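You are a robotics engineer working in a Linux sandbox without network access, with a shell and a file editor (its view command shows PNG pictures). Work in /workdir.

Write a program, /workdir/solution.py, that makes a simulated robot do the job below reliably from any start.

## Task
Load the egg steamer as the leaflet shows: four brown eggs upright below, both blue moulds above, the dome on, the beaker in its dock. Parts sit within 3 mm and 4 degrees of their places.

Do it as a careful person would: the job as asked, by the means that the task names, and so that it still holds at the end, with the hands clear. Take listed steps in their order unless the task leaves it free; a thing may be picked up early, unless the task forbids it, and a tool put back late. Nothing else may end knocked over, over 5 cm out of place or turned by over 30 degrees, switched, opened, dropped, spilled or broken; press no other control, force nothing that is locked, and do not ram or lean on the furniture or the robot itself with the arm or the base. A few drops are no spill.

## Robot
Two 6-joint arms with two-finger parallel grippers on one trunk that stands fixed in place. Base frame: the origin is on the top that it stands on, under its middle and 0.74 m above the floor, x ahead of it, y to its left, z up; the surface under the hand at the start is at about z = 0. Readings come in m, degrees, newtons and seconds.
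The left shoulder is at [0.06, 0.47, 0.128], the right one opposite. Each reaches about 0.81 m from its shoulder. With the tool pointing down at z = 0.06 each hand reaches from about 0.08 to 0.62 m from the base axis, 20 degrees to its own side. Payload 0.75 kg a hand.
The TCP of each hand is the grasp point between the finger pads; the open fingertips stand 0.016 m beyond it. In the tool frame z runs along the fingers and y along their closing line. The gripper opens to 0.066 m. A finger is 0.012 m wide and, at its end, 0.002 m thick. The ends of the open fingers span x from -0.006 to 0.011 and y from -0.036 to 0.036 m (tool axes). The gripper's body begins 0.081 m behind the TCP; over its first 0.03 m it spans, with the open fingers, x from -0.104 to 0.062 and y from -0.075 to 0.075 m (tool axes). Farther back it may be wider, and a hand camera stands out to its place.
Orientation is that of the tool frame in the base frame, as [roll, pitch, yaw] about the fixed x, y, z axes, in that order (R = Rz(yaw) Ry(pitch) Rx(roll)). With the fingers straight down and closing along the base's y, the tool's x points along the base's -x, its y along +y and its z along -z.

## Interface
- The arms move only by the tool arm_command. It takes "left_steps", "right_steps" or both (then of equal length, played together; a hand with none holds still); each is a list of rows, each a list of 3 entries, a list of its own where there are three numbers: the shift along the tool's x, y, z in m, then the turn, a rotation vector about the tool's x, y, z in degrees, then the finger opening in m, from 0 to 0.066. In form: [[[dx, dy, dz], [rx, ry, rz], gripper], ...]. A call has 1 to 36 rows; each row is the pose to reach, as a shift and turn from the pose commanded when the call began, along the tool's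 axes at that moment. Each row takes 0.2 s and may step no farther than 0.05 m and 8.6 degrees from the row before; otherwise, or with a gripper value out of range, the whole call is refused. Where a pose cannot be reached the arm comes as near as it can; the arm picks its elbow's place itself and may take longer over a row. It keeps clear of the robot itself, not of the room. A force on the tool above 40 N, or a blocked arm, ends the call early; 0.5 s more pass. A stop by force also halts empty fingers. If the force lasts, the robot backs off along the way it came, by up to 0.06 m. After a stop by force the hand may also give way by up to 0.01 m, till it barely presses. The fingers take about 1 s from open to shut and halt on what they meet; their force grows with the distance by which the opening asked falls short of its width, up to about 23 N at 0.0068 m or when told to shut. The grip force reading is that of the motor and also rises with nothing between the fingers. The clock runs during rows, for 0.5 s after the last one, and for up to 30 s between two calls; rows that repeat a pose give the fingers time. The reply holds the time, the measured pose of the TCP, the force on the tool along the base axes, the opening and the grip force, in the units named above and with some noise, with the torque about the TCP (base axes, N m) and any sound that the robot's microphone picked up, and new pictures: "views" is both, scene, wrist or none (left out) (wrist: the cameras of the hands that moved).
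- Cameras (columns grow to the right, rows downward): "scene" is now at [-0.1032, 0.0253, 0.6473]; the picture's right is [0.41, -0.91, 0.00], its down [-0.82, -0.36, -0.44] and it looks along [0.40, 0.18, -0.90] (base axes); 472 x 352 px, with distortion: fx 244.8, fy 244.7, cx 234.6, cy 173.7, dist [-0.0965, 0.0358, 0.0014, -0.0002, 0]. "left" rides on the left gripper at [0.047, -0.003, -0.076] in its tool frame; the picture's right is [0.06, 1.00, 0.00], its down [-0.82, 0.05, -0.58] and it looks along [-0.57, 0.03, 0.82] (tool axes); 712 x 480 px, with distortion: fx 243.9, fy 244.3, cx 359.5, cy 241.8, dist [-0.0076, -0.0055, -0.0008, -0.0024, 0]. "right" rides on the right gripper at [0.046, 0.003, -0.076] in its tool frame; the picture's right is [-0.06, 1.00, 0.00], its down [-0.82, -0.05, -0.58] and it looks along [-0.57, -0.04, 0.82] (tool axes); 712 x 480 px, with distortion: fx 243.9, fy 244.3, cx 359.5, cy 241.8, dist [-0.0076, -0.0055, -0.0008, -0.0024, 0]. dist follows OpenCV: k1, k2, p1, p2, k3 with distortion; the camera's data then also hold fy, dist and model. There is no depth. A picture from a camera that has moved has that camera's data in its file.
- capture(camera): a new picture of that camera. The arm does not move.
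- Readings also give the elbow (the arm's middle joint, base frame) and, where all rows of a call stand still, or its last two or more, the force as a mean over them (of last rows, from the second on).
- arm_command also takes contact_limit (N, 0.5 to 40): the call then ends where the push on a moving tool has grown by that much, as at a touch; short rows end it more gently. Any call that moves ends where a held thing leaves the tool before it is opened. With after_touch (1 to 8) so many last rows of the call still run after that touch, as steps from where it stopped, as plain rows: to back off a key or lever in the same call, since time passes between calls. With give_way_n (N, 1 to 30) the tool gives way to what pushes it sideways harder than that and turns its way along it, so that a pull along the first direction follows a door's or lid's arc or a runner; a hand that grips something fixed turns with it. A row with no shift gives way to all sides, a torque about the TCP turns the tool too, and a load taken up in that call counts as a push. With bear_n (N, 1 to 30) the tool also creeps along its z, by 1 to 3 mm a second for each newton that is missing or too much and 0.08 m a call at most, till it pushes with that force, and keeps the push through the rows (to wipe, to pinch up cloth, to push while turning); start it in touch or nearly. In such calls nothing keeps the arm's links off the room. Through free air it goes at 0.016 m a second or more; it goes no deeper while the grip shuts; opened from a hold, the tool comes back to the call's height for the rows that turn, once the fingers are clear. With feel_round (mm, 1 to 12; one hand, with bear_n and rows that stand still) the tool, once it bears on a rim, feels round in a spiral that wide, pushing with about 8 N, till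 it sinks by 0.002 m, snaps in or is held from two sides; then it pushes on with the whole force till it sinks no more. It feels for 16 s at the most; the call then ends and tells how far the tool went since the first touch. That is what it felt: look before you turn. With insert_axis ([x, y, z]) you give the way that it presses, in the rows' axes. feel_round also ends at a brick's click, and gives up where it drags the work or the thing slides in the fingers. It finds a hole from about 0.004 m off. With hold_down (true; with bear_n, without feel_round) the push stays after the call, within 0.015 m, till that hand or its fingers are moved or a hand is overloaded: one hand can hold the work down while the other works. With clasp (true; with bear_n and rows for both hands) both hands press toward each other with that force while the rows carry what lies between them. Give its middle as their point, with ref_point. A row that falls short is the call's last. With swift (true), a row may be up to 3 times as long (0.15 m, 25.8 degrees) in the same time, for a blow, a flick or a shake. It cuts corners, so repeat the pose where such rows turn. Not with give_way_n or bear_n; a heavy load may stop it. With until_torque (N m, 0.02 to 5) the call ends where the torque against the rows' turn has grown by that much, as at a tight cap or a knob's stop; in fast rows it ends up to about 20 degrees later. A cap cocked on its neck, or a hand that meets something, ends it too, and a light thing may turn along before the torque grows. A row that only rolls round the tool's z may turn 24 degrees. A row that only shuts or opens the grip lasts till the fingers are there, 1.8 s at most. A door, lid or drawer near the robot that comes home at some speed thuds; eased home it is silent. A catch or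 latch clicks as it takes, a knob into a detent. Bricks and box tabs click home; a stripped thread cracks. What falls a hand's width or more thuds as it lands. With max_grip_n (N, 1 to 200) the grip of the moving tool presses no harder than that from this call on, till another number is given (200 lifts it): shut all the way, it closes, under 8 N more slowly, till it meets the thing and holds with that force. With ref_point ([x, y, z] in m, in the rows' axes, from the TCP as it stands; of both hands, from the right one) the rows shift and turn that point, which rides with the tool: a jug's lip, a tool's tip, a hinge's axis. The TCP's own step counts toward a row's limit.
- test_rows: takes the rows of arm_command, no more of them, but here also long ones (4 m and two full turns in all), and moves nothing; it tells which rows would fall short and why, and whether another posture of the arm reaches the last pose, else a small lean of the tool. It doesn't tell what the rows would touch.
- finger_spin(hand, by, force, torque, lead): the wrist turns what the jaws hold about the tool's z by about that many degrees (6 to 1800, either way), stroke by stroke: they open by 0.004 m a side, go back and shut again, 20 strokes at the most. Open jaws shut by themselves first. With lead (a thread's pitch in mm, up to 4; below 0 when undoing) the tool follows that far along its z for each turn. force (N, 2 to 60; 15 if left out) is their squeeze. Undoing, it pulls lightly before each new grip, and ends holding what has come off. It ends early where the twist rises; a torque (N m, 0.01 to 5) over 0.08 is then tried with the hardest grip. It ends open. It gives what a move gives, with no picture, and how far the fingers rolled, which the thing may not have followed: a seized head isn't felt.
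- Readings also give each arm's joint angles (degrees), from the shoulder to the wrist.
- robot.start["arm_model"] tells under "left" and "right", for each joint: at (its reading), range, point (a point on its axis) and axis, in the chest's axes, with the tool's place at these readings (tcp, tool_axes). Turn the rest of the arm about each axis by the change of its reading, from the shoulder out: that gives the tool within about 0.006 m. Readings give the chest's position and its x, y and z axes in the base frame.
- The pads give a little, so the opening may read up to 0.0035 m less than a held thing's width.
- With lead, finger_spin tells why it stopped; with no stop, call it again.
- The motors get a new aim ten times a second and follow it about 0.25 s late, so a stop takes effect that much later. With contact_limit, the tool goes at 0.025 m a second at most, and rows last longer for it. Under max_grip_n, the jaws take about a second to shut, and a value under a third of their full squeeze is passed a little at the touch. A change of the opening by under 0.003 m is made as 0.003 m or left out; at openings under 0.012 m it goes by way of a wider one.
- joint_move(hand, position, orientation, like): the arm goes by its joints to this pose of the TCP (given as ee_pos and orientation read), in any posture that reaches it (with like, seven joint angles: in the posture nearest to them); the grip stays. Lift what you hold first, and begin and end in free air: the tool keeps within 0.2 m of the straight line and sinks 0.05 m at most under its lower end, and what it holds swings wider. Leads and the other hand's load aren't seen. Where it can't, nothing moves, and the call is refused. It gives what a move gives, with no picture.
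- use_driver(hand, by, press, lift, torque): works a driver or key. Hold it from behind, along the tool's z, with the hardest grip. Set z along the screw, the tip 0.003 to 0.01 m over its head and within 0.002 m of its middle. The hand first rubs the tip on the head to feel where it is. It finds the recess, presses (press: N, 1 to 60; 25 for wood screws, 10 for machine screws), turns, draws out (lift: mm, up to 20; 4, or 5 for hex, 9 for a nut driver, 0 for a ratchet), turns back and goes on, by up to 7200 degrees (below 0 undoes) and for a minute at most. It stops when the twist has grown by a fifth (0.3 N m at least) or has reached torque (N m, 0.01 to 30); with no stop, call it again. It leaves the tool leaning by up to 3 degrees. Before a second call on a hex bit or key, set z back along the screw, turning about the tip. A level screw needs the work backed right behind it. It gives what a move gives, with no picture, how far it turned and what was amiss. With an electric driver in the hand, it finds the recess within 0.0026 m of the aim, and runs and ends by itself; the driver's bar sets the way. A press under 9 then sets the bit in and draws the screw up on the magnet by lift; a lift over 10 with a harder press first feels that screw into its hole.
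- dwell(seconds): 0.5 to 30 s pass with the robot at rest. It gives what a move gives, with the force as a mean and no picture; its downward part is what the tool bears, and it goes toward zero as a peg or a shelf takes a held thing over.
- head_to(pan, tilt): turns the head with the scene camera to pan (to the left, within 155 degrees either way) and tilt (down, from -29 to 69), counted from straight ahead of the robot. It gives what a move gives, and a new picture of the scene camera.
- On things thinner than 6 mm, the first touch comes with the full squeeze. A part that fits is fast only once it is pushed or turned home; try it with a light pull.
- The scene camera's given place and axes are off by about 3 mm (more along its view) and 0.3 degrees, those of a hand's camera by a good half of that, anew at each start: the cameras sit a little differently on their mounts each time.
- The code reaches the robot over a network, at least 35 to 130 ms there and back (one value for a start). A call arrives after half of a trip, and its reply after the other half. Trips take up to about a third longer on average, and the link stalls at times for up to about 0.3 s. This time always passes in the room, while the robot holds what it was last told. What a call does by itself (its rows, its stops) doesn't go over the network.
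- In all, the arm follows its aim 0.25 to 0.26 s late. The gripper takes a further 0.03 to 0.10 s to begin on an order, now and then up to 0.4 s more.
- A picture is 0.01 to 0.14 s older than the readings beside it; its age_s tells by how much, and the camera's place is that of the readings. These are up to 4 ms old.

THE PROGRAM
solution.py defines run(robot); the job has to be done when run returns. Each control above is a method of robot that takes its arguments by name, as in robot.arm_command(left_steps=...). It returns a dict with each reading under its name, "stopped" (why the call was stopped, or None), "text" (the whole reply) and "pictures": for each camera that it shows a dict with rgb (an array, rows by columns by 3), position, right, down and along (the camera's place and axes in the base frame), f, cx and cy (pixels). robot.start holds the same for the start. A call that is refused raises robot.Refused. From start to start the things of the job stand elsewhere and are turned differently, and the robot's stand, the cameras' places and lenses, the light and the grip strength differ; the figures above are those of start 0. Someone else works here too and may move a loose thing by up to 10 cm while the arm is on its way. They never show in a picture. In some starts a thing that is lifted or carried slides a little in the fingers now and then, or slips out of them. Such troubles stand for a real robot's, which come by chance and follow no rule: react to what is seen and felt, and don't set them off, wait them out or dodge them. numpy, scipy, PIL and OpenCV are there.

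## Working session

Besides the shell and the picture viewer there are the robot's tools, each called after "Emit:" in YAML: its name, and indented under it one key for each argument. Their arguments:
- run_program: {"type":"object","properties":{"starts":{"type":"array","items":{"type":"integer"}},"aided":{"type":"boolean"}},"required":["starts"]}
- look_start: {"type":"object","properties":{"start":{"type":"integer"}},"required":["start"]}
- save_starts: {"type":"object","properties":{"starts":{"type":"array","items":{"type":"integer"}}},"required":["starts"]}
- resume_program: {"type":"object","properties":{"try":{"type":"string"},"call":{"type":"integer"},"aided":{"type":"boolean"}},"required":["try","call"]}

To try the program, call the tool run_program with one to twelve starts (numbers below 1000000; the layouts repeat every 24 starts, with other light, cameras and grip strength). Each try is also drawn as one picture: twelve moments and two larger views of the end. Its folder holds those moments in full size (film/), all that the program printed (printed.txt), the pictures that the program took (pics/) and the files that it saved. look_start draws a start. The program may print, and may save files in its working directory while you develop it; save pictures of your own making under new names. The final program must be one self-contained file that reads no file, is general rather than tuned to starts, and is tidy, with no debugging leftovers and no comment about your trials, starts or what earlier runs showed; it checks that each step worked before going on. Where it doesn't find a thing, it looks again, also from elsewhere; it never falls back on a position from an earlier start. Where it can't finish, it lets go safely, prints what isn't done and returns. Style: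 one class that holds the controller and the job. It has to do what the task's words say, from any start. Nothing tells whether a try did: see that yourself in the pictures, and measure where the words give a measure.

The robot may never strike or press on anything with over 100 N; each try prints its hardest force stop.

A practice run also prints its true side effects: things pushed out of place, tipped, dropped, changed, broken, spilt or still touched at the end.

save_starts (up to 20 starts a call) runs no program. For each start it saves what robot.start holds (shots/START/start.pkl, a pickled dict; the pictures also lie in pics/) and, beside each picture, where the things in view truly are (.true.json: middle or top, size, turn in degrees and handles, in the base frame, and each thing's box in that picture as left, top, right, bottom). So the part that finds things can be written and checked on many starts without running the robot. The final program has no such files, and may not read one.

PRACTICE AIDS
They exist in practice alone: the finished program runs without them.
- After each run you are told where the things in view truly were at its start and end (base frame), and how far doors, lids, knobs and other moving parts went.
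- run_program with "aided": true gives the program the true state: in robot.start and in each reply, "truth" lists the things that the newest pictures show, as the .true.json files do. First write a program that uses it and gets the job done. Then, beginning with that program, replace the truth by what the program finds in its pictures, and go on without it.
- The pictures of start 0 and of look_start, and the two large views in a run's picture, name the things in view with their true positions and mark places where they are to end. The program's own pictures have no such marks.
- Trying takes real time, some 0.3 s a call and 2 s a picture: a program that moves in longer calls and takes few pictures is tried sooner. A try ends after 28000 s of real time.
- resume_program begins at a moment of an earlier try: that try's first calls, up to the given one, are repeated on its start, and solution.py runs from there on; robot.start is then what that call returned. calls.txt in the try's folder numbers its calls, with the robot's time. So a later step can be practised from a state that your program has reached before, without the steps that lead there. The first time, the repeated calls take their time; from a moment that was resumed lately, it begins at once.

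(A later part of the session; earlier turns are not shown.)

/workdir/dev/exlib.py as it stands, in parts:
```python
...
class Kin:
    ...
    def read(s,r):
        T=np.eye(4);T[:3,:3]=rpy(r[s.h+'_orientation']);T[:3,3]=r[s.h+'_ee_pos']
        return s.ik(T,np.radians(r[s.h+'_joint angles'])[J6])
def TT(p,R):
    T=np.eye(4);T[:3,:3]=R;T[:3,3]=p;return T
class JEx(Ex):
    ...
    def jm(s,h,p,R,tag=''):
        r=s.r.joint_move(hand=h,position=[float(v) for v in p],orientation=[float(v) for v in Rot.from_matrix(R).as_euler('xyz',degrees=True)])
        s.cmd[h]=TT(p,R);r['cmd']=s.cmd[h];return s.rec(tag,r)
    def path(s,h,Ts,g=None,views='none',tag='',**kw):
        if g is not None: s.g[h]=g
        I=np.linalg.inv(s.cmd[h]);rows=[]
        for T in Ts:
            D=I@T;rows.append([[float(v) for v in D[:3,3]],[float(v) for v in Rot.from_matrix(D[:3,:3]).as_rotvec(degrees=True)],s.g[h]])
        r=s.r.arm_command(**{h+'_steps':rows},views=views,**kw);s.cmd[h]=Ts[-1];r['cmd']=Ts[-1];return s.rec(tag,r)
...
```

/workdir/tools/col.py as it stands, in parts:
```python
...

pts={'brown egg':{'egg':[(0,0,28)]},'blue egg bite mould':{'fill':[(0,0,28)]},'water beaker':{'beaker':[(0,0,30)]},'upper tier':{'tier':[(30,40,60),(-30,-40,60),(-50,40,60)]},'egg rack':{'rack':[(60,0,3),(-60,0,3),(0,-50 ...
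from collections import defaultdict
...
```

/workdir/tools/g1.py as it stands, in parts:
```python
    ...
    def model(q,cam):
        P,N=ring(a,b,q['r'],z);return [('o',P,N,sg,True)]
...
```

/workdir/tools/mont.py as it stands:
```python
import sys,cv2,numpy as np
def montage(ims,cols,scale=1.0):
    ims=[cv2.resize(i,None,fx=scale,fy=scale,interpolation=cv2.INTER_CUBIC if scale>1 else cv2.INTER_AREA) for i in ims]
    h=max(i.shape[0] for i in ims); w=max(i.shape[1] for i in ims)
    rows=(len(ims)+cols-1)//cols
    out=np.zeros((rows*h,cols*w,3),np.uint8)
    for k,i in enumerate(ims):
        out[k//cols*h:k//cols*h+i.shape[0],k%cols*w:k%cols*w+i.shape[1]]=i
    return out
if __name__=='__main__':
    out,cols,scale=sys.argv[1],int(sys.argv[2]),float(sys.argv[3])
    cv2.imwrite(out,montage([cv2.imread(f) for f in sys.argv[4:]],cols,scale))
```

View /workdir/v/a.png

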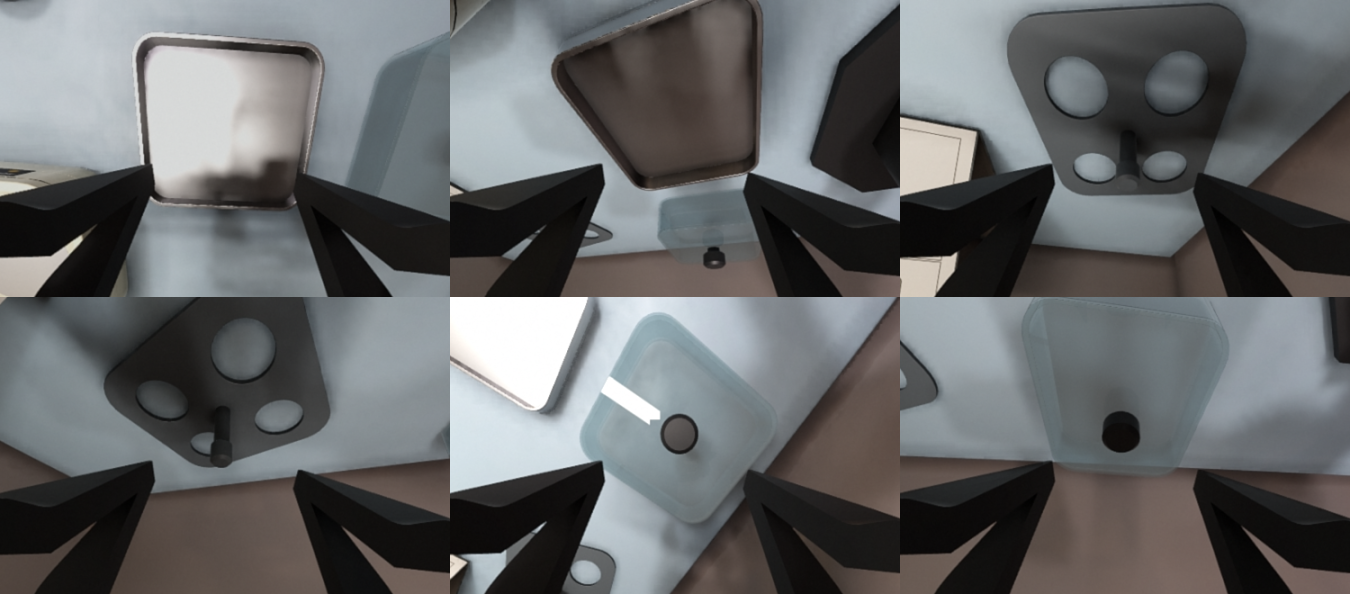

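```bash
mkdir -p /workdir/dev/src; cd /workdir/dev/src; cat > p1_geometry.py <<'E'
"""Load the egg steamer in the leaflet's order: pan, rack, eggs, tier, moulds, dome, beaker.

Things are found by their colours and measured by fitting their outlines to the pictures. One Kalman
filter takes all these fits and keeps the places of the things together with the errors of the arms'
readings and of the cameras' mounts. Grasps and paths are chosen for reach and clearance. Every
part is looked at before it is taken, while it is held and after it is put in.

Lengths are in metres and angles in radians, except in the tables of shapes (millimetres).
A pose is a 4 x 4 matrix; a twist is a shift followed by a rotation vector.
"""
import itertools
from types import SimpleNamespace as Record

import cv2
import numpy as np
from scipy.spatial.transform import Rotation

MM = 0.001
DEG = np.pi / 180
X, Y, Z = range(3)


# ---------------------------------------------------------------------------- geometry

def about(axis, angle):
    """Rotation matrices about a coordinate axis."""
    angle = np.asarray(angle, float)
    i, j = (axis + 1) % 3, (axis + 2) % 3
    rotation = np.zeros(angle.shape + (3, 3))
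    rotation[..., axis, axis] = 1
    rotation[..., i, i] = rotation[..., j, j] = np.cos(angle)
    rotation[..., j, i] = np.sin(angle)
    rotation[..., i, j] = -np.sin(angle)
    return rotation


def frame(position=(0, 0, 0), rotation=np.eye(3)):
    position = np.asarray(position, float)
    pose = np.zeros(np.broadcast_shapes(position.shape[:-1], rotation.shape[:-2]) + (4, 4))
    pose[..., :3, :3] = rotation
    pose[..., :3, 3] = position
    pose[..., 3, 3] = 1
    return pose


def spin(angle):
    return frame(rotation=about(Z, angle))


def raised(pose, height):
    return frame((0, 0, height)) @ pose


def inverse(pose):
    back = np.swapaxes(pose[..., :3, :3], -1, -2)
    return frame(-(back @ pose[..., :3, 3:])[..., 0], back)


def moved(pose, points):
    """Points (n x 3) taken through one pose or through each of many."""
    return points @ np.swapaxes(pose[..., :3, :3], -1, -2) + pose[..., None, :3, 3]


def pose_of(twist):
    twist = np.asarray(twist, float)
    return frame(twist[..., :3], Rotation.from_rotvec(twist[..., 3:]).as_matrix())


def twist_of(pose):
    return np.concatenate([pose[..., :3, 3], Rotation.from_matrix(pose[..., :3, :3]).as_rotvec()], -1)


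def heading(pose):
    return np.arctan2(pose[..., Y, X], pose[..., X, X])


def lean(pose):
    return np.arccos(np.clip(pose[..., Z, Z], -1, 1))


def wrapped(angle, period=2 * np.pi):
    return (angle + period / 2) % period - period / 2


def length(vectors):
    return np.linalg.norm(vectors, axis=-1)


def unit(vectors):
    return vectors / (length(vectors)[..., None] + 1e-12)


def grid(*axes):
    return np.stack(np.meshgrid(*axes, indexing="ij"), -1).reshape(-1, len(axes)).astype(float)


def spread(shift, turn, rise=None, tilt=None):
    """Covariance of a twist from standard deviations in millimetres and degrees."""
    rise = shift if rise is None else rise
    tilt = turn if tilt is None else tilt
    return np.diag(np.r_[shift * MM, shift * MM, rise * MM, tilt * DEG, tilt * DEG, turn * DEG] ** 2)


# ---------------------------------------------------------------------------- arm kinematics

JOINTS = [0, 1, 3, 4, 5, 6]
LINK_MASSES = (0.8, 1.1, 1.1)


def links_of(model, chest):
    """Link sizes and joint ranges from the robot's own description of an arm."""
    points = np.array(model["point"])[JOINTS] + chest
    at = np.array(model["at"])[JOINTS] * DEG
    upper = (about(Z, at[0]) @ about(Y, at[1])).T @ (points[2] - points[1])
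    return Record(shoulder=points[1], upper=upper * [1, 0, 1], fore=length(points[4] - points[2]),
                  hand=length(np.array(model["tcp"]) + chest - points[4]),
                  limits=np.array(model["range"])[JOINTS] * DEG)


def chain(links, joints):
    """The tool's pose, the elbow, the wrist and the joints' axes at these joint angles."""
    rotations = [np.eye(3)]
    axes = (Z, Y, Y, Z, Y, Z)
    for index, axis in enumerate(axes):
        rotations.append(rotations[-1] @ about(axis, joints[..., index]))
    elbow = links.shoulder + rotations[2] @ links.upper
    wrist = elbow + links.fore * rotations[3][..., Z]
    return Record(tool=frame(wrist + links.hand * rotations[6][..., Z], rotations[6]), elbow=elbow, wrist=wrist,
                  axes=[rotation[..., axis] for rotation, axis in zip(rotations[1:], axes)])


def joints_for(links, tool):
    """Joint angles, elbow up, that give these tool poses."""
    wrist = tool[..., :3, 3] - links.hand * tool[..., :3, Z] - links.shoulder
    upper, span = length(links.upper), length(wrist)
    bend = np.arccos(np.clip((span ** 2 - upper ** 2 - links.fore ** 2) / (2 * upper * links.fore), -1, 1))
    slope = (np.arctan2(length(wrist[..., :2]), wrist[..., Z])
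             - np.arctan2(links.fore * np.sin(bend), upper + links.fore * np.cos(bend)))
    crook = np.arctan2(links.upper[X], links.upper[Z])
    waist = np.arctan2(wrist[..., Y], wrist[..., X])
    rest = np.swapaxes(about(Z, waist) @ about(Y, slope + bend), -1, -2) @ tool[..., :3, :3]
    return np.stack([waist, slope - crook, bend + crook, np.arctan2(rest[..., Y, Z], rest[..., X, Z]), lean(rest),
                     np.arctan2(rest[..., Z, Y], -rest[..., Z, X])], -1)


def weight_torques(links, joints, load=0.0):
    """Torque (N m) that the arm's weight and a load (kg) at the TCP put on each joint."""
    arm = chain(links, joints)
    tcp = arm.tool[..., :3, 3]
    weights = [(1, LINK_MASSES[0], links.shoulder + 0.66 * (arm.elbow - links.shoulder)),
               (2, LINK_MASSES[1], (arm.elbow + arm.wrist) / 2),
               (5, LINK_MASSES[2], arm.wrist + 0.4 * (tcp - arm.wrist)), (5, load, tcp)]
    pivots = [links.shoulder, links.shoulder, arm.elbow, arm.wrist, arm.wrist, arm.wrist]
    torques = []
    for index, (axis, pivot) in enumerate(zip(arm.axes, pivots)):
        moment = sum(9.81 * mass * (centre - pivot) for last, mass, centre in weights if last >= index)
        torques.append(axis[..., Y] * moment[..., X] - axis[..., X] * moment[..., Y])
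    return np.stack(torques, -1)


E
cat > p2_shapes.py <<'E'
# ---------------------------------------------------------------------------- shapes

# How the colour changes when an edge is crossed from the inside to the outside.
DARK, LIGHT, WARM, BLUE, ANY = (1, 1, 1), (-1, -1, -1), (-1, 0, 1), (1, 0, -1), (0, 0, 0)
# Which part of a rim makes an edge: the range of the cosine between its outward way and the camera.
ALL_ROUND, FAR_SIDE, NEAR_SIDE = (-1, 1), (-1, -0.03), (0.12, 1)
SOLID = 1000

# Colours against the table's, as logarithms of red/green, blue/green and green: mean and deviation.
COLOURS = {
    "table": ((0.0, 0.0, -0.05), (0.035, 0.04, 0.25)),
    "cream": ((0.10, -0.16, -0.05), (0.05, 0.06, 0.3)),
    "plate": ((0.10, -0.07, 0.05), (0.04, 0.04, 0.3)),
    "steel": ((0.14, -0.08, -0.8), (0.05, 0.05, 0.55)),
    "grey": ((0.03, -0.03, -0.8), (0.04, 0.04, 0.3)),
    "teal": ((-0.035, -0.02, -0.55), (0.035, 0.035, 0.22)),
    "black": ((0.05, -0.03, -1.6), (0.1, 0.1, 0.35)),
    "shell": ((0.47, -0.55, -0.4), (0.09, 0.09, 0.35)),
    "wood": ((0.32, -0.46, -0.15), (0.05, 0.06, 0.3)),
    "yolk": ((0.15, -0.6, 0.17), (0.08, 0.2, 0.2)),
    "amber": ((0.45, -1.0, -0.6), (0.17, 0.3, 0.45)),
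    "blue": ((-0.45, 0.35, -0.9), (0.3, 0.2, 0.5)),
}


def outline(half_x, half_y, corner, z, at=(0, 0), step=5.0):
    """Points round a level rounded rectangle, and the outward way at each."""
    points, outward = [], []
    corners = np.array([(1, 1), (-1, 1), (-1, -1), (1, -1), (1, 1)]) * (half_x - corner, half_y - corner)
    for side, (first, second) in enumerate(zip(corners, corners[1:])):
        count = max(6, round(corner * np.pi / 2 / step))
        straight = round(length(second - first) / step)
        angles = (side + np.r_[(np.arange(count) + 0.5) / count, np.ones(straight)]) * np.pi / 2
        share = np.r_[np.zeros(count), (np.arange(straight) + 0.5) / max(straight, 1)]
        outward.append(np.c_[np.cos(angles), np.sin(angles), 0 * angles])
        points.append(np.c_[first + share[:, None] * (second - first) + at, 0 * angles + z] + corner * outward[-1])
    return np.vstack(points) * MM, np.vstack(outward)


def disc(radius):
    return radius, radius, radius


def rim(size, z, tint, facing=ALL_ROUND, at=(0, 0)):
    """Rows of point, outward way, tint and facing range for an edge that lies level in the part."""
    points, outward = outline(*size, z, at)
    return np.c_[points, outward, np.tile(tint + facing, (len(points), 1))]


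def body(levels, tint):
    """A convex body through these (size, z) levels, of which the silhouette is seen."""
    return np.vstack([outline(*size, z, step=1.5)[0] for size, z in levels]), tint


def solid(size, bottom, top, wall=SOLID, at=(0, 0)):
    """An upright rounded block, or a tube if it has a wall."""
    return np.array([*at, *size, bottom, top, wall]) * MM


def patch(colour, points, weight=1.0):
    """Points that show a colour or, with a weight below zero, don't."""
    return colour, np.array(points, float) * MM, weight


def ring(size, z, at=(0, 0)):
    return outline(*size, z, at, step=20)[0] / MM


def shape(rims=(), bodies=(), solids=(), glass=(), patches=(), period=0.0, mass=0.05):
    """Solids hide what lies behind them and glass doesn't. A period of 0 marks a round thing."""
    blocks = np.array([*solids, *glass])
    return Record(rims=np.vstack([np.zeros((0, 11)), *rims]), bodies=bodies, solids=np.array(solids), blocks=blocks,
                  patches=patches, period=period * DEG, mass=mass, height=blocks[:, 6].max(),
                  radius=(length(blocks[:, :2]) + length(blocks[:, 2:4] - blocks[:, 4:5]) + blocks[:, 4]).max(),
                  skin=np.vstack([outline(*block[2:5] / MM, z / MM, block[:2] / MM, step=15)[0]
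                                  for block in blocks for z in block[5:7]]))


BASE_OUTSIDE, RECESS, WELL = (79, 73, 33), (73, 67, 27), (64.6, 58.6, 18.6)
TRAY, TIER_INSIDE = (71, 65, 25.2), (68.2, 62.2, 22.5)
PAN, PAN_INSIDE, DOME = (62.5, 56.5, 17), (59.9, 53.8, 14.3), (67, 61, 21)
DOCK = (103.6, 0)
RACK_HOLES = list(itertools.product((-34, 34), (-30, 30)))
HOLDER_HOLES = list(itertools.product((-34, 34), (-34, 34)))
TIER_RINGS = [(-36, 0), (36, 0)]
EGG_LEVELS = [(disc(21.5 * np.sin(angle)), 28 - 28 * np.cos(angle)) for angle in np.linspace(0.05, np.pi - 0.05, 40)]
LEAFLET_SLOPE = 0.45

SHAPES = {
    "base": shape(
        rims=[rim(BASE_OUTSIDE, 61, ANY, FAR_SIDE), rim(BASE_OUTSIDE, 61, LIGHT, NEAR_SIDE), rim(RECESS, 61, DARK),
              rim(RECESS, 51, LIGHT, FAR_SIDE), rim(WELL, 51, DARK, FAR_SIDE), rim(WELL, 29.3, LIGHT, (-1, -0.15)),
              rim(disc(45.2), 29.3, ANY), rim(disc(20.9), 28.5, ANY, at=DOCK), rim(disc(17), 28.5, DARK, at=DOCK)],
        solids=[solid(BASE_OUTSIDE, 51, 61, 6), solid(BASE_OUTSIDE, 29, 51, 14.4), solid(BASE_OUTSIDE, 0, 29),
                solid(disc(21), 0, 28.5, 4, DOCK)],
        patches=[patch("cream", ring((76, 70, 30), 61)), patch("cream", ring((62, 56, 18), 51)),
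                 patch("plate", ring(disc(25), 29.3), 0.4), patch("cream", ring(disc(17), 28, DOCK), 0.6),
                 patch("table", ring((150, 90, 40), 0, (10, 0)), 0.4)],
        period=360),
    "pan": shape(
        rims=[rim(PAN, 19, ANY), rim(PAN_INSIDE, 19, ANY, FAR_SIDE), rim(PAN_INSIDE, 4, ANY, (-1, -0.2))],
        solids=[solid(PAN, 3, 19, 2.7), solid(PAN, 0, 3)],
        patches=[patch("steel", ring((52, 46, 10), 12)), patch("steel", ring(disc(25), 12), 0.5),
                 patch("table", ring((76, 70, 25), 10), 0.7)],
        period=180, mass=0.1),
    "rack": shape(
        rims=[rim(TRAY, 3, DARK, (-1, 0)), rim(TRAY, 0, DARK, (0, 1))]
        + [rim(disc(18.8), z, LIGHT, facing, hole) for hole in RACK_HOLES for z, facing in ((3, (0, 1)), (0, (-1, 0)))],
        solids=[solid(TRAY, 0, 3), solid(disc(6), 3, 36), solid(disc(8), 36, 50)],
        patches=[patch("grey", ring((64, 58, 20), 3)), patch("grey", ring((30, 3, 3), 3), 0.4),
                 patch("table", np.vstack([ring(disc(7), 2, hole)[::4] for hole in RACK_HOLES]), 0.7),
                 patch("table", ring((82, 76, 32), 0), 0.5)],
        period=180),
    "tier": shape(
        rims=[rim(TRAY, 66, DARK, FAR_SIDE), rim(TIER_INSIDE, 66, DARK, (-1, -0.15)),
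              rim(TIER_INSIDE, 59, LIGHT, (-1, -0.3))]
        + [rim(disc(20), 63.8, DARK, (-1, -0.15), at) for at in TIER_RINGS]
        + [rim(disc(22.2), 63.8, LIGHT, (0.15, 1), at) for at in TIER_RINGS]
        + [rim(disc(22.2), 59, DARK, (0.4, 1), at) for at in TIER_RINGS]
        + [rim((25, 1.75, 1.75), 59, DARK, (-1, -0.1), (0, y)) for y in (-48, -40, -32, 32, 40, 48)],
        solids=[solid(TRAY, 56, 59), solid(TRAY, 59, 66, 2.8), solid(disc(6.5), 59, 89)],
        glass=[solid(TRAY, 0, 56, 3)],
        patches=[patch("grey", ring((62, 56, 18), 62)), patch("grey", ring((34, 26, 10), 60)),
                 patch("grey", ring((84, 78, 34), 62), -0.7)],
        period=180, mass=0.12),
    "dome": shape(
        rims=[rim((63.7, 57.4, 17.6), 0, ANY, (-1, -0.2))],
        bodies=[body([(DOME, 0), (DOME, 42)], ANY), body([(disc(14), 51), (disc(14), 63), (disc(11), 67)], DARK)],
        solids=[solid(disc(7), 45, 51), solid(disc(14), 51, 67)],
        glass=[solid(DOME, 0, 45)],
        patches=[patch("teal", ring((56, 50, 15), 25)), patch("black", ring(disc(6), 60), 0.7),
                 patch("teal", ring((88, 82, 32), 25), -0.5)],
        period=180, mass=0.09),
    "egg": shape(
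        bodies=[body(EGG_LEVELS, WARM)],
        solids=[solid(disc(15), 0, 8), solid(disc(21.5), 8, 46), solid(disc(16), 46, 56)],
        patches=[patch("shell", np.vstack([ring(disc(13), 28)[::2], ring(disc(5), 38)[::6], ring(disc(5), 18)[::6]])),
                 patch("shell", ring(disc(32), 28), -0.6)],
        mass=0.06),
    "mould": shape(
        rims=[rim(disc(21.8), 30, WARM, (0, 1))],
        bodies=[body([(disc(18), 0), (disc(24), 30)], BLUE)],
        solids=[solid(disc(20), 0, 12), solid(disc(24), 12, 30)],
        patches=[patch("yolk", ring(disc(13), 28)), patch("yolk", ring(disc(30), 28), -0.6)],
        mass=0.04),
    "beaker": shape(
        rims=[rim(disc(15.5), 60, DARK), rim(disc(18), 60, LIGHT, (0.2, 1))],
        bodies=[body([(disc(14.5), 0), (disc(18), 60)], WARM)],
        solids=[solid(disc(16), 0, 30, 3), solid(disc(18), 30, 60, 3)],
        patches=[patch("amber", np.vstack([ring(disc(9), z)[::3] for z in (15, 35, 55)])),
                 patch("amber", ring(disc(36), 35), -0.5)],
        mass=0.02),
    "holder": shape(
        rims=[rim((61, 61, 14), 19, WARM, FAR_SIDE), rim((61, 61, 14), 0, WARM, NEAR_SIDE)]
        + [rim(disc(19), 19, DARK, FAR_SIDE, hole) for hole in HOLDER_HOLES],
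        solids=[solid((61, 61, 14), 0, 19)],
        patches=[patch("wood", grid([0], range(-50, 51, 10), [19])), patch("wood", grid(range(-50, 51, 10), [0], [19])),
                 patch("wood", ring((57, 57, 12), 17)), patch("wood", ring((72, 72, 20), 12), -1)],
        period=90),
}


def block_distances(blocks, points):
    """Signed level distance of points (... x blocks x 3) from the outline of each block."""
    beyond = abs(points[..., :2] - blocks[:, :2]) - blocks[:, 2:4] + blocks[:, 4:5]
    return length(np.maximum(beyond, 0)) + np.minimum(beyond.max(-1), 0) - blocks[:, 4]


def distance_from(blocks, points):
    """Signed distance of points from the nearest of the blocks."""
    points = points[..., None, :]
    level = block_distances(blocks, points)
    level = np.maximum(level, -level - blocks[:, 7])
    upright = np.maximum(blocks[:, 5] - points[..., Z], points[..., Z] - blocks[:, 6])
    outside = np.hypot(np.maximum(level, 0), np.maximum(upright, 0))
    return (outside + np.minimum(np.maximum(level, upright), 0)).min(-1)


def hidden_by(blocks, points, eye, margin):
    """Whether the blocks, grown by the margin, stand between each of the points and the eye."""
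    points = points[:, None]
    sight = eye - points
    climb = np.where(abs(sight[..., Z]) < 1e-6, 1e-6, sight[..., Z])
    ends = np.stack([blocks[:, 5] - points[..., Z], blocks[:, 6] - points[..., Z]]) / climb
    first, last = np.maximum(ends.min(0), 1.5 * MM / length(sight)), np.minimum(ends.max(0), 1)
    nearest = ((blocks[:, :2] - points[..., :2]) * sight[..., :2]).sum(-1) / (length(sight[..., :2]) ** 2 + 1e-12)
    shares = np.stack([first, (first + last) / 2, last, np.clip(nearest, first, last)])
    level = block_distances(blocks, points + shares[..., None] * sight)
    return ((first < last) & (level.min(0) < margin) & (level.max(0) > -blocks[:, 7] - margin)).any(-1)


def hand_bodies(gap):
    """Corner points, in the tool's frame, of the two fingers and of the other bodies of a hand."""
    sections = [(16, -6, 6, 2), (-30, -21, 18, 23), (-46, -29, 28, 26), (-70, -29, 24, 32)]
    finger = np.vstack([grid((back, front), (0, thick), [z]) for z, back, front, thick in sections]) * MM
    finger[:, Y] += gap / 2
    boxes = [grid((-30, 30), (-75, 75), (-111, -81)), grid((20, 62), (-22, 22), (-115, -72)),
             grid((-104, -20), (-32, 32), (-150, -85)), grid((-36, 36), (-36, 36), (-235, -111))]
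    return [finger, finger * [1, -1, 1]] + [box * MM for box in boxes]


E
cat > p3_vision.py <<'E'
# ---------------------------------------------------------------------------- vision

EDGE_WAYS = 8
NUDGE = 1e-5
NUDGES = pose_of(np.vstack([np.zeros(6), NUDGE * np.eye(6)]))


def camera_as_read(picture):
    axes = np.array([picture["right"], picture["down"], picture["along"]]).T
    return frame(picture["position"], Rotation.from_matrix(axes).as_matrix())


def view_of(picture):
    """A picture's lens and pixels. The maps made from it are added when they are first needed."""
    smooth = cv2.GaussianBlur(picture["rgb"].astype(np.float32), (0, 0), 0.6)
    grain = float(np.median(length(smooth[::4, 1::4] - smooth[::4, :-1:4][:, :smooth[:, 1::4].shape[1]])))
    return Record(focal=np.array([picture["f"], picture["fy"]]), centre=np.array([picture["cx"], picture["cy"]]),
                  distortion=picture["dist"], smooth=smooth, faintest=max(1.6, 1.5 * grain),
                  masked=np.zeros(smooth.shape[:2], np.uint8), edge_map=None, colour_maps=None)


def project(view, points):
    """Pixels of points given in the camera's frame."""
    flat = points[..., :2] / np.maximum(points[..., 2:], 0.004)
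    k1, k2, p1, p2, k3 = view.distortion
    bent = flat * np.minimum(1, 1.8 / (length(flat)[..., None] + 1e-9))
    x, y = bent[..., X], bent[..., Y]
    r2 = x * x + y * y
    gain = 1 + r2 * (k1 + r2 * (k2 + r2 * k3))
    skew = np.stack([2 * p1 * x * y + p2 * (r2 + 2 * x * x), p1 * (r2 + 2 * y * y) + 2 * p2 * x * y], -1)
    return (flat * gain[..., None] + skew) * view.focal + view.centre


def cells(view, pixels):
    rows, columns = view.masked.shape
    return (np.clip(pixels[..., 1] + 0.5, 0, rows - 1).astype(int),
            np.clip(pixels[..., 0] + 0.5, 0, columns - 1).astype(int))


def in_sight(view, pixels):
    inside = ((pixels > 3) & (pixels < np.array(view.masked.shape[::-1]) - 4)).all(-1)
    return inside & (view.masked[cells(view, pixels)] == 0)


def mask_bodies(view, bodies, border):
    """Leave out of the view what these convex bodies (points in the camera's frame) cover."""
    for points in bodies:
        if (points[:, Z] > 0.01).any():
            hull = cv2.convexHull(np.clip(project(view, points), -5000, 5000).astype(np.int32))
            cv2.fillConvexPoly(view.masked, hull, 1)
            cv2.polylines(view.masked, [hull], True, 1, 2 * border)


def silhouette(points, eye):
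    """Evenly spaced points round a convex body as the eye sees it, and the way the outline runs at each."""
    sight = unit(points.mean(0) - eye)
    across = unit(np.cross(sight, (0.6, 0.8, 0.01)))
    rays = points - eye
    flat = rays @ np.c_[across, np.cross(across, sight)] / np.maximum(rays @ sight, 0.004)[:, None]
    corners = points[cv2.convexHull(flat.astype(np.float32), returnPoints=False)[:, 0]]
    corners = np.vstack([corners, corners[:1]])
    run = np.r_[0, np.cumsum(length(np.diff(corners, axis=0)))]
    marks = np.linspace(0, run[-1], max(40, int(run[-1] / (4 * MM))), endpoint=False)
    behind, here, ahead = (np.stack([np.interp((marks + step) % run[-1], run, axis) for axis in corners.T], -1)
                           for step in (-1.5 * MM, 0, 1.5 * MM))
    return here, unit(ahead - behind)


def unblocked(points, eye, blockers):
    """Blockers are (pose of this thing in their frame, their solids)."""
    free = np.ones(len(points), bool)
    for into, solids in blockers:
        free &= ~hidden_by(solids, moved(into, points), moved(into, eye[None])[0], 0.8 * MM)
    return free


def visible_edges(view, model, pose, blockers):
    """Points on the edges that show of a thing at this pose in the camera's frame, their ways and tints."""
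    eye = inverse(pose)[:3, 3]
    rims = model.rims
    facing = (unit(eye - rims[:, :3]) * rims[:, 3:6]).sum(1)
    rims = rims[(facing >= rims[:, 9]) & (facing <= rims[:, 10]) & (eye[Z] > rims[:, Z])]
    rims = rims[~hidden_by(model.solids, rims[:, :3], eye, -0.5 * MM)]
    rows = [np.c_[rims[:, :3], np.cross((0, 0, 1), rims[:, 3:6]), rims[:, 6:9]]]
    for points, tint in model.bodies:
        points, ways = silhouette(points, eye)
        rows.append(np.c_[points, ways, np.tile(tint, (len(points), 1))])
    rows = np.vstack(rows)
    rows = rows[in_sight(view, project(view, moved(pose, rows[:, :3])))]
    rows = rows[unblocked(rows[:, :3], eye, blockers)]
    return rows[:, :3], rows[:, 3:6], rows[:, 6:]


def edge_normals(view, pose, points, ways):
    """Pixels of edge points, their outward normals, and how a twist of the thing moves them along these."""
    pixels = project(view, moved(pose @ NUDGES, points))
    along = unit(project(view, moved(pose, points + NUDGE * ways)) - pixels[0])
    normals = np.c_[-along[:, 1], along[:, 0]]
    return pixels[0], normals, ((pixels[1:] - pixels[0]) * normals).sum(-1).T / NUDGE


def edge_offsets(view, pixels, normals, tints, reach):
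    """How far along each normal a fitting edge lies, in pixels, and whether there is one."""
    steps = np.arange(-reach - 1, reach + 1.01, 0.5)
    line = pixels[:, None] + steps[:, None] * normals[:, None]
    along = np.c_[-normals[:, 1], normals[:, 0]][:, None]
    lanes = [cv2.remap(view.smooth, (line + side * along).astype(np.float32), None, cv2.INTER_CUBIC,
                       borderMode=cv2.BORDER_REPLICATE) for side in (-1.5, 0, 1.5)]
    mean = sum(lanes) / 3
    change = mean[:, 2:] - mean[:, :-2]
    strength = length(change)
    slant = length(lanes[2] - lanes[0])[:, 1:-1] / 3
    fitting = ((change * tints[:, None]).sum(-1) >= -0.1 * strength) & (strength > view.faintest) & (slant < 0.45 * strength)
    before, here, after = strength[:, :-2], strength[:, 1:-1], strength[:, 2:]
    score = ((here >= after) & (here > before) & fitting[:, 1:-1]) * np.sqrt(here) * np.exp(-(steps[2:-2] / reach) ** 2)
    best = np.arange(len(pixels)), score.argmax(1)
    peak = 0.25 * (before[best] - after[best]) / np.minimum(before[best] + after[best] - 2 * here[best], -1e-6)
    return steps[2:-2][best[1]] + np.clip(peak, -0.5, 0.5), score[best] > 0


def fit_edges(view, model, pose, guess, doubt, blockers, reaches=(3, 2, 1.5, 1.5)):
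    """Draw a thing's pose in the camera's frame onto the picture's edges, held near the guess by its doubt.

    The picture's evidence comes back as: slopes @ (twist from the fitted pose) = pulls, with unit noise.
    """
    stiffness = np.linalg.inv(doubt)
    for reach in reaches:
        points, ways, tints = visible_edges(view, model, pose, blockers)
        if len(points) < 12:
            return None
        pixels, normals, slopes = edge_normals(view, pose, points, ways)
        offsets, found = edge_offsets(view, pixels, normals, tints, reach)
        astray = twist_of(inverse(guess) @ pose)
        trust = found * min(1, 30 / len(points)) / 0.25 ** 2
        step = np.zeros(6)
        for tolerance in np.array([0.8, 0.5, 0.3, 0.25]) * reach:
            weights = trust / (1 + ((offsets - slopes @ step) / tolerance) ** 2)
            step = np.linalg.solve(slopes.T * weights @ slopes + stiffness,
                                   slopes.T * weights @ offsets - stiffness @ astray)
        pose = pose @ pose_of(step)
    misses = offsets - slopes @ step
    evidence = np.linalg.qr(np.sqrt(weights)[:, None] * np.c_[slopes, misses], mode="r")[:6]
    astray += step
    return Record(pose=pose, slopes=evidence[:, :6], pulls=evidence[:, 6], count=len(points),
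                  match=float(np.mean(found * np.exp(-(misses / 0.7) ** 2))), strain=astray @ stiffness @ astray)


def edge_map(view):
    """For each of a few ways that an edge can run, every pixel's distance from the nearest such edge."""
    if view.edge_map is None:
        soft = cv2.GaussianBlur(view.smooth, (0, 0), 0.8)
        slopes = np.stack([cv2.Sobel(soft, -1, 1, 0), cv2.Sobel(soft, -1, 0, 1)])
        strongest = (slopes ** 2).sum(0).argmax(-1)
        dx, dy = np.take_along_axis(slopes, strongest[None, ..., None], -1)[..., 0]
        edges = cv2.Canny((4 * dx).astype(np.int16), (4 * dy).astype(np.int16), 18 * view.faintest, 32 * view.faintest,
                          L2gradient=True) > 0
        rows, columns = np.nonzero(edges & (view.masked == 0))
        ways = np.arctan2(dy[rows, columns], dx[rows, columns])
        view.edge_map = np.empty((EDGE_WAYS, *edges.shape), np.float32)
        for index in range(EDGE_WAYS):
            alike = abs(wrapped(ways - index * np.pi / EDGE_WAYS, np.pi)) < 20 * DEG
            blank = np.ones(edges.shape, np.uint8)
            blank[rows[alike], columns[alike]] = 0
            view.edge_map[index] = cv2.distanceTransform(blank, cv2.DIST_L2, 3)
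    return view.edge_map


def likely_poses(view, model, guess, doubt, blockers, count=4):
    """A few poses within the doubt about the guess at which the thing's edges lie near the picture's."""
    points, ways, _ = visible_edges(view, model, guess, blockers)
    if len(points) < 12:
        return []
    random = np.random.default_rng(0)
    chosen = random.permutation(len(points))[:110]
    points = points[chosen]
    normals = edge_normals(view, guess, points, ways[chosen])[1]
    layers = np.round(np.arctan2(normals[:, 1], normals[:, 0]) / np.pi * EDGE_WAYS).astype(int) % EDGE_WAYS
    root = np.linalg.cholesky(doubt).T

    def rate(draws, tolerance):
        pixels = project(view, moved(guess @ pose_of(draws @ root), points))
        near = 1 / (1 + (edge_map(view)[(layers, *cells(view, pixels))] / tolerance) ** 2)
        return np.where(in_sight(view, pixels), near, 0.3).mean(-1) - 0.003 * (draws ** 2).sum(-1), pixels

    def distinct_best(scores, pixels, number, apart):
        best = []
        while len(best) < number and scores.max() > -1:
            best.append(scores.argmax())
            scores = np.where(length(pixels[:, ::10] - pixels[best[-1], ::10]).mean(-1) < apart, -1, scores)
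        return best

    draws = 1.2 * random.standard_normal((2000, 6))
    scores, pixels = rate(draws, 3.0)
    sway = max(length(pixels - pixels.mean(0)).mean(), 2.0)
    draws = draws[distinct_best(scores, pixels, 10, 3.0)]
    for size, tolerance in zip(np.geomspace(0.5, min(0.2, 1.5 / sway), 5), (3.0, 2.5, 2.0, 1.5, 1.2)):
        trials = draws[:, None] + size * np.vstack([np.zeros(6), random.standard_normal((49, 6))])
        scores = rate(trials.reshape(-1, 6), tolerance)[0].reshape(len(draws), -1)
        draws = trials[np.arange(len(draws)), scores.argmax(1)]
    return list(guess @ pose_of(draws[distinct_best(*rate(draws, 1.2), count, 1.5)] @ root))


def best_fit(view, model, guess, doubt, blockers, wide):
    """The best fit from the guess itself and, in a wide search, from other likely poses."""
    starts = [guess] + (likely_poses(view, model, guess, doubt, blockers) if wide else [])
    fits = [fit_edges(view, model, start, guess, doubt, blockers) for start in starts]
    fits = [fit for fit in fits if fit]
    most = max((fit.count for fit in fits), default=0)
    return max(fits, key=lambda fit: fit.match * (fit.count / most) ** 0.3 - 0.003 * fit.strain, default=None)


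def colour_maps(view, camera):
    """How well each pixel goes with each named colour. The table's own colour is the measure."""
    if view.colour_maps is None:
        logs = np.log(view.smooth + 8)
        tones = np.stack([logs[..., 0] - logs[..., 1], logs[..., 2] - logs[..., 1], logs[..., 1]], -1)
        pixels = project(view, moved(inverse(camera), grid(np.arange(0.03, 0.52, 0.01), np.arange(-0.3, 0.7, 0.01), [0])))
        table = tones[cells(view, pixels[in_sight(view, pixels)])]
        if len(table) < 20:
            table = tones[::8, ::8].reshape(-1, 3)
        table = table[table[:, 1] - table[:, 0] >= np.median(table[:, 1] - table[:, 0])]
        tones -= np.median(table[table[:, 2] >= np.percentile(table[:, 2], 30)], 0)
        view.colour_maps = {name: 1 / (1 + (((tones - np.float32(mean)) / np.float32(width)) ** 2).sum(-1) / 6) ** 2
                            for name, (mean, width) in COLOURS.items()}
    return view.colour_maps


def colour_scores(view, camera, model, poses):
    """How well the colours go with the thing at each of these poses in the base frame; 1 at best."""
    maps = colour_maps(view, camera)
    total = 0
    for colour, points, weight in model.patches:
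        pixels = project(view, moved(inverse(camera) @ poses, points))
        total = total + weight * np.where(in_sight(view, pixels), maps[colour][cells(view, pixels)], 0.2).mean(-1)
    return total / sum(weight for _, _, weight in model.patches if weight > 0)


def colour_candidates(view, camera, model, spots, count):
    """Upright poses at some of these spots (n x 3) where the colours suggest the thing, the best first."""
    maps = colour_maps(view, camera)
    colour, points, _ = model.patches[0]
    pixels = project(view, moved(inverse(camera) @ frame(spots), points[::2]))
    promise = (maps[colour][cells(view, pixels)] * in_sight(view, pixels)).mean(-1)
    spots = spots[np.argsort(-promise)[:1200]]
    turns = np.arange(0, model.period, 12 * DEG) if model.period else [0.0]
    scores = np.stack([colour_scores(view, camera, model, frame(spots, about(Z, turn))) for turn in turns], -1)
    candidates = []
    while len(candidates) < count and scores.max() > 0.1:
        spot, turn = np.unravel_index(scores.argmax(), scores.shape)
        candidates.append(frame(spots[spot], about(Z, turns[turn])))
        alike = abs(wrapped(np.array(turns) - turns[turn], model.period or 1)) < 40 * DEG
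        scores[np.ix_(length(spots - spots[spot]) < max(0.02, 0.4 * model.radius), alike)] = 0
    return candidates


E
cat > ../build.sh <<'E'
#!/bin/sh
cd /workdir; cat dev/src/p*.py > ${1:-dev/sol.py}
E
chmod +x ../build.sh; ../build.sh; cd /workdir; cat > tools/dv.py <<'E'
import sys,pickle,json,time;sys.path[:0]=['/workdir/dev','/workdir/tools']
from sol import *
from mont import montage
np.set_printoptions(precision=2,suppress=True,linewidth=190)
KIND={'egg steamer base':'base','water pan':'pan','egg rack':'rack','brown egg':'egg','upper tier':'tier','blue egg bite mould':'mould','steamer dome':'dome','water beaker':'beaker','wooden egg holder':'holder'}
def true_things(T):
    o=[]
    for t in T:
        k=KIND.get(t['name'])
        if k:
            P=frame([*t['centre'][:2],t['foot_top_z'][0]],about(Z,t['yaw']*DEG))
            o.append((k,P@frame((-.023,0,0)) if k=='base' else P))
    return o
def overlay(view,items,scale=2,box=None,blockers=()):
    im=np.clip(view.smooth[:,:,::-1],0,255).astype(np.uint8).copy()
    im[cv2.morphologyEx(view.masked,cv2.MORPH_GRADIENT,np.ones((2,2)))>0]=(255,0,255)
    im=cv2.resize(im,None,fx=scale,fy=scale,interpolation=cv2.INTER_CUBIC);U=[]
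    for it in items:
        k,pose=it[:2]
        P,W,t=visible_edges(view,SHAPES[k],pose,it[2] if len(it)>2 else blockers)
        if not len(P): continue
        u,n,_=edge_normals(view,pose,P,W);d,f=edge_offsets(view,u,n,t,1.5);U.append(u)
        for a,ok in zip(u,f&(abs(d)<.7)): cv2.circle(im,tuple(np.round(((a+.5)*scale-.5)*8).astype(int)),8,(0,255,0) if ok else (0,0,255),-1,cv2.LINE_AA,3)
    if box=='auto' and U: u=np.vstack(U);box=(*np.maximum(u.min(0)-12,0),*(u.max(0)+12))
    if box is not None and box!='auto': x0,y0,x1,y1=(np.array(box)*scale).astype(int);im=im[y0:y1,x0:x1]
    return im
E
cat > tools/t1.py <<'E'
from dv import *
S=pickle.load(open('shots/0/start.pkl','rb'));lk=links_of(S['arm_model']['left'],np.array(S['chest position']));print(lk)
L=pickle.load(open('runs/005_start0/log.pkl','rb'));TT=true_things(L[0][1]['truth'])
for i in (3,9,25):
    r=L[i][1];T=frame(r['left_ee_pos'],Rotation.from_euler('xyz',r['left_orientation'],degrees=True).as_matrix());q=joints_for(lk,T);print(q/DEG,r['left_joint angles'],abs(chain(lk,q).tool-T).max(),weight_torques(lk,q))
ims=[]
for k,I in dict(base=(1,3),tier=(6,7),mould=(11,12),beaker=(13,14),egg=(15,16),holder=(17,),pan=(19,21),rack=(25,),dome=(29,31)).items():
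  for i in I:
    r=L[i][1];p=r['pictures']['left'];v=view_of(p);C=camera_as_read(p);T=frame(r['left_ee_pos'],Rotation.from_euler('xyz',r['left_orientation'],degrees=True).as_matrix())
    mask_bodies(v,[moved(inverse(C)@T,b) for b in hand_bodies(r['left_finger_gap'])[:2]],6)
    W=min((P for kk,P in TT if kk==k),key=lambda P:length(P[:2,3]-T[:2,3]));g=inverse(C)@W
    J=np.array([twist_of(inverse(g)@N@g) for N in NUDGES[1:]]).T/NUDGE
    t=time.time();f=best_fit(v,SHAPES[k],g,J@spread(5,3)@J.T,[],True)
    print(k,i,f.count,round(f.match,2),round(f.strain,1),round(v.faintest,1),round(time.time()-t,2))
    im=overlay(v,[(k,f.pose)],2,'auto');ims.append(cv2.resize(im,None,fx=330/max(im.shape),fy=330/max(im.shape),interpolation=cv2.INTER_AREA))
cv2.imwrite('v/a.png',montage(ims,4))
E
python tools/t1.py
```

```text
namespace(shoulder=array([0.06, 0.47, 0.13]), upper=array([ 0.06, -0.  ,  0.3 ]), fore=np.float64(0.30003653110913014), hand=np.float64(0.19971887742524488), limits=array([[-3.05,  3.05],
       [-1.82,  1.22],
       [ 0.03,  3.11],
       [-3.05,  3.05],
       [-1.83,  2.2 ],
       [-3.05,  3.05]]))
[-27.81  -6.81 113.19 -11.87  62.1   46.77] [27.8, -7.0, 0.0, 113.4, 11.9, 62.1, -46.8] 2.220446049250313e-16 [ 0.    5.45  4.84  0.15  0.16 -0.  ]
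[-57.54  38.19  44.46  15.14  93.31 -76.15] [57.6, 38.0, 0.0, 44.7, -15.1, 93.2, 76.1] 2.220446049250313e-16 [ 0.   11.08  4.87 -0.22  0.06 -0.  ]
[ 14.96   5.21 115.32  -3.38  35.18   7.29] [-15.0, 5.1, 0.0, 115.4, 3.4, 35.3, -7.3] 2.220446049250313e-16 [ 0.    6.84  4.54  0.03  0.35 -0.  ]
base 1 525 0.78 0.6 1.6 0.15
base 3 427 0.83 0.5 1.6 0.13
tier 6 314 0.89 0.3 1.6 0.11
tier 7 356 0.85 0.5 1.6 0.12
mould 11 40 0.99 0.3 1.6 0.06
mould 12 62 0.73 1.1 1.6 0.08
beaker 13 64 0.65 0.5 1.6 0.08
beaker 14 88 0.65 0.8 1.6 0.09
egg 15 40 0.99 0.5 1.6 0.07
egg 16 50 0.87 0.7 1.6 0.07Traceback (most recent call last):
  File "/workdir/tools/t1.py", line 11, in <module>
    W=min((P for kk,P in TT if kk==k),key=lambda P:length(P[:2,3]-T[:2,3]));g=inverse(C)@W
ValueError: min() iterable argument is empty
```

View /workdir/v/a.png

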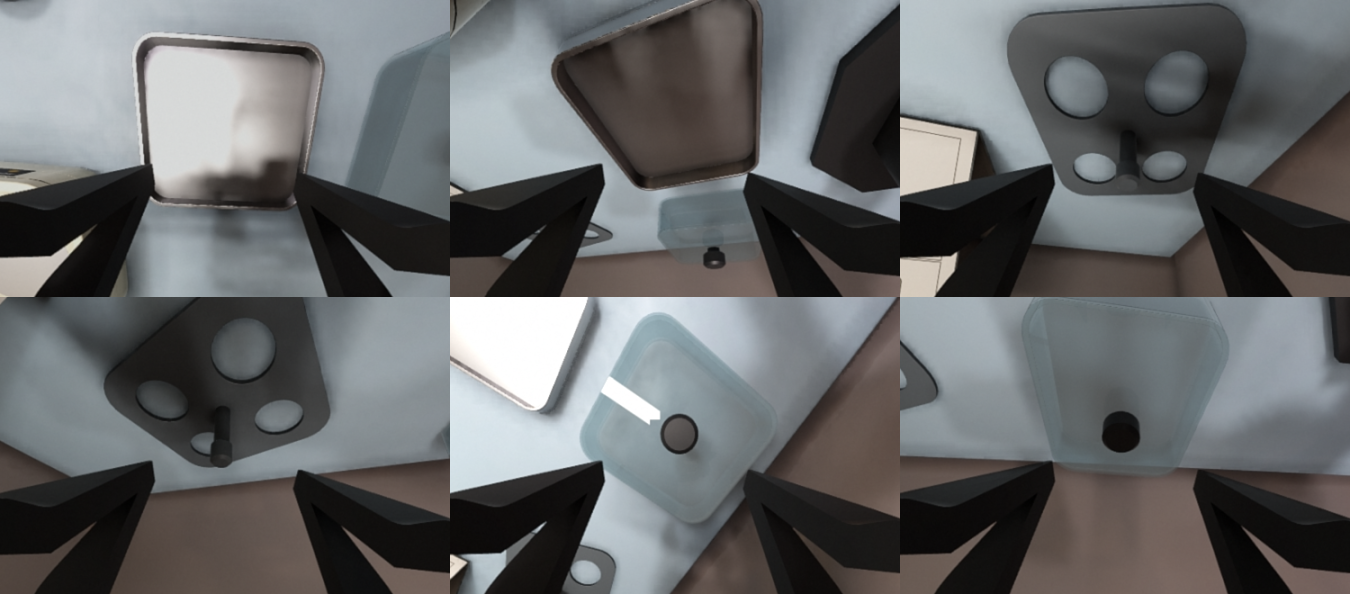

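```bash
cd /workdir; python - <<'E'
p='dev/src/p1_geometry.py';s=open(p).read()
s=s.replace('''    at = np.array(model["at"])[JOINTS] * DEG
    upper = (about(Z, at[0]) @ about(Y, at[1])).T @ (points[2] - points[1])
''','''    waist = np.arctan2(-model["axis"][1][X], model["axis"][1][Y])
    upper = (about(Z, waist) @ about(Y, model["at"][1] * DEG)).T @ (points[2] - points[1])
''')
open(p,'w').write(s)
E
dev/build.sh; python - <<'E'
import json,glob
for s in range(24):
    print(s,{(t['name'],*t['centre'],t['yaw']) for f in glob.glob(f'/workdir/shots/{s}/pics/*.true.json') for t in json.load(open(f))['things'] if 'hold' in t['name']},end=' ')
E
sed -i 's/holder=(17,),//' tools/t1.py; python tools/t1.py | tail -5
```

```text
0 set() 1 set() 2 {('wooden egg holder', 0.265, -0.055, 0.01, -90.0)} 3 {('wooden egg holder', 0.265, -0.055, 0.01, -90.0)} 4 {('wooden egg holder', 0.273, -0.06, 0.01, -86.0)} 5 set() 6 {('wooden egg holder', 0.25, -0.038, 0.01, -94.0)} 7 set() 8 set() 9 set() 10 set() 11 set() 12 {('wooden egg holder', 0.27, -0.083, 0.01, -89.0)} 13 {('wooden egg holder', 0.265, -0.055, 0.01, -90.0)} 14 set() 15 set() 16 {('wooden egg holder', 0.277, -0.056, 0.01, -87.0)} 17 set() 18 set() 19 {('wooden egg holder', 0.265, -0.055, 0.01, -90.0)} 20 set() 21 {('wooden egg holder', 0.281, -0.072, 0.01, -84.0)} 22 {('wooden egg holder', 0.259, -0.03, 0.01, -87.0)} 23 {('wooden egg holder', 0.26, -0.065, 0.01, -89.0)} pan 19 232 0.74 0.5 1.6 0.11
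pan 21 198 0.81 0.6 1.6 0.11
rack 25 130 0.95 0.3 1.6 0.11
dome 29 242 0.74 0.4 1.6 0.12
dome 31 199 0.7 0.6 1.6 0.12
```

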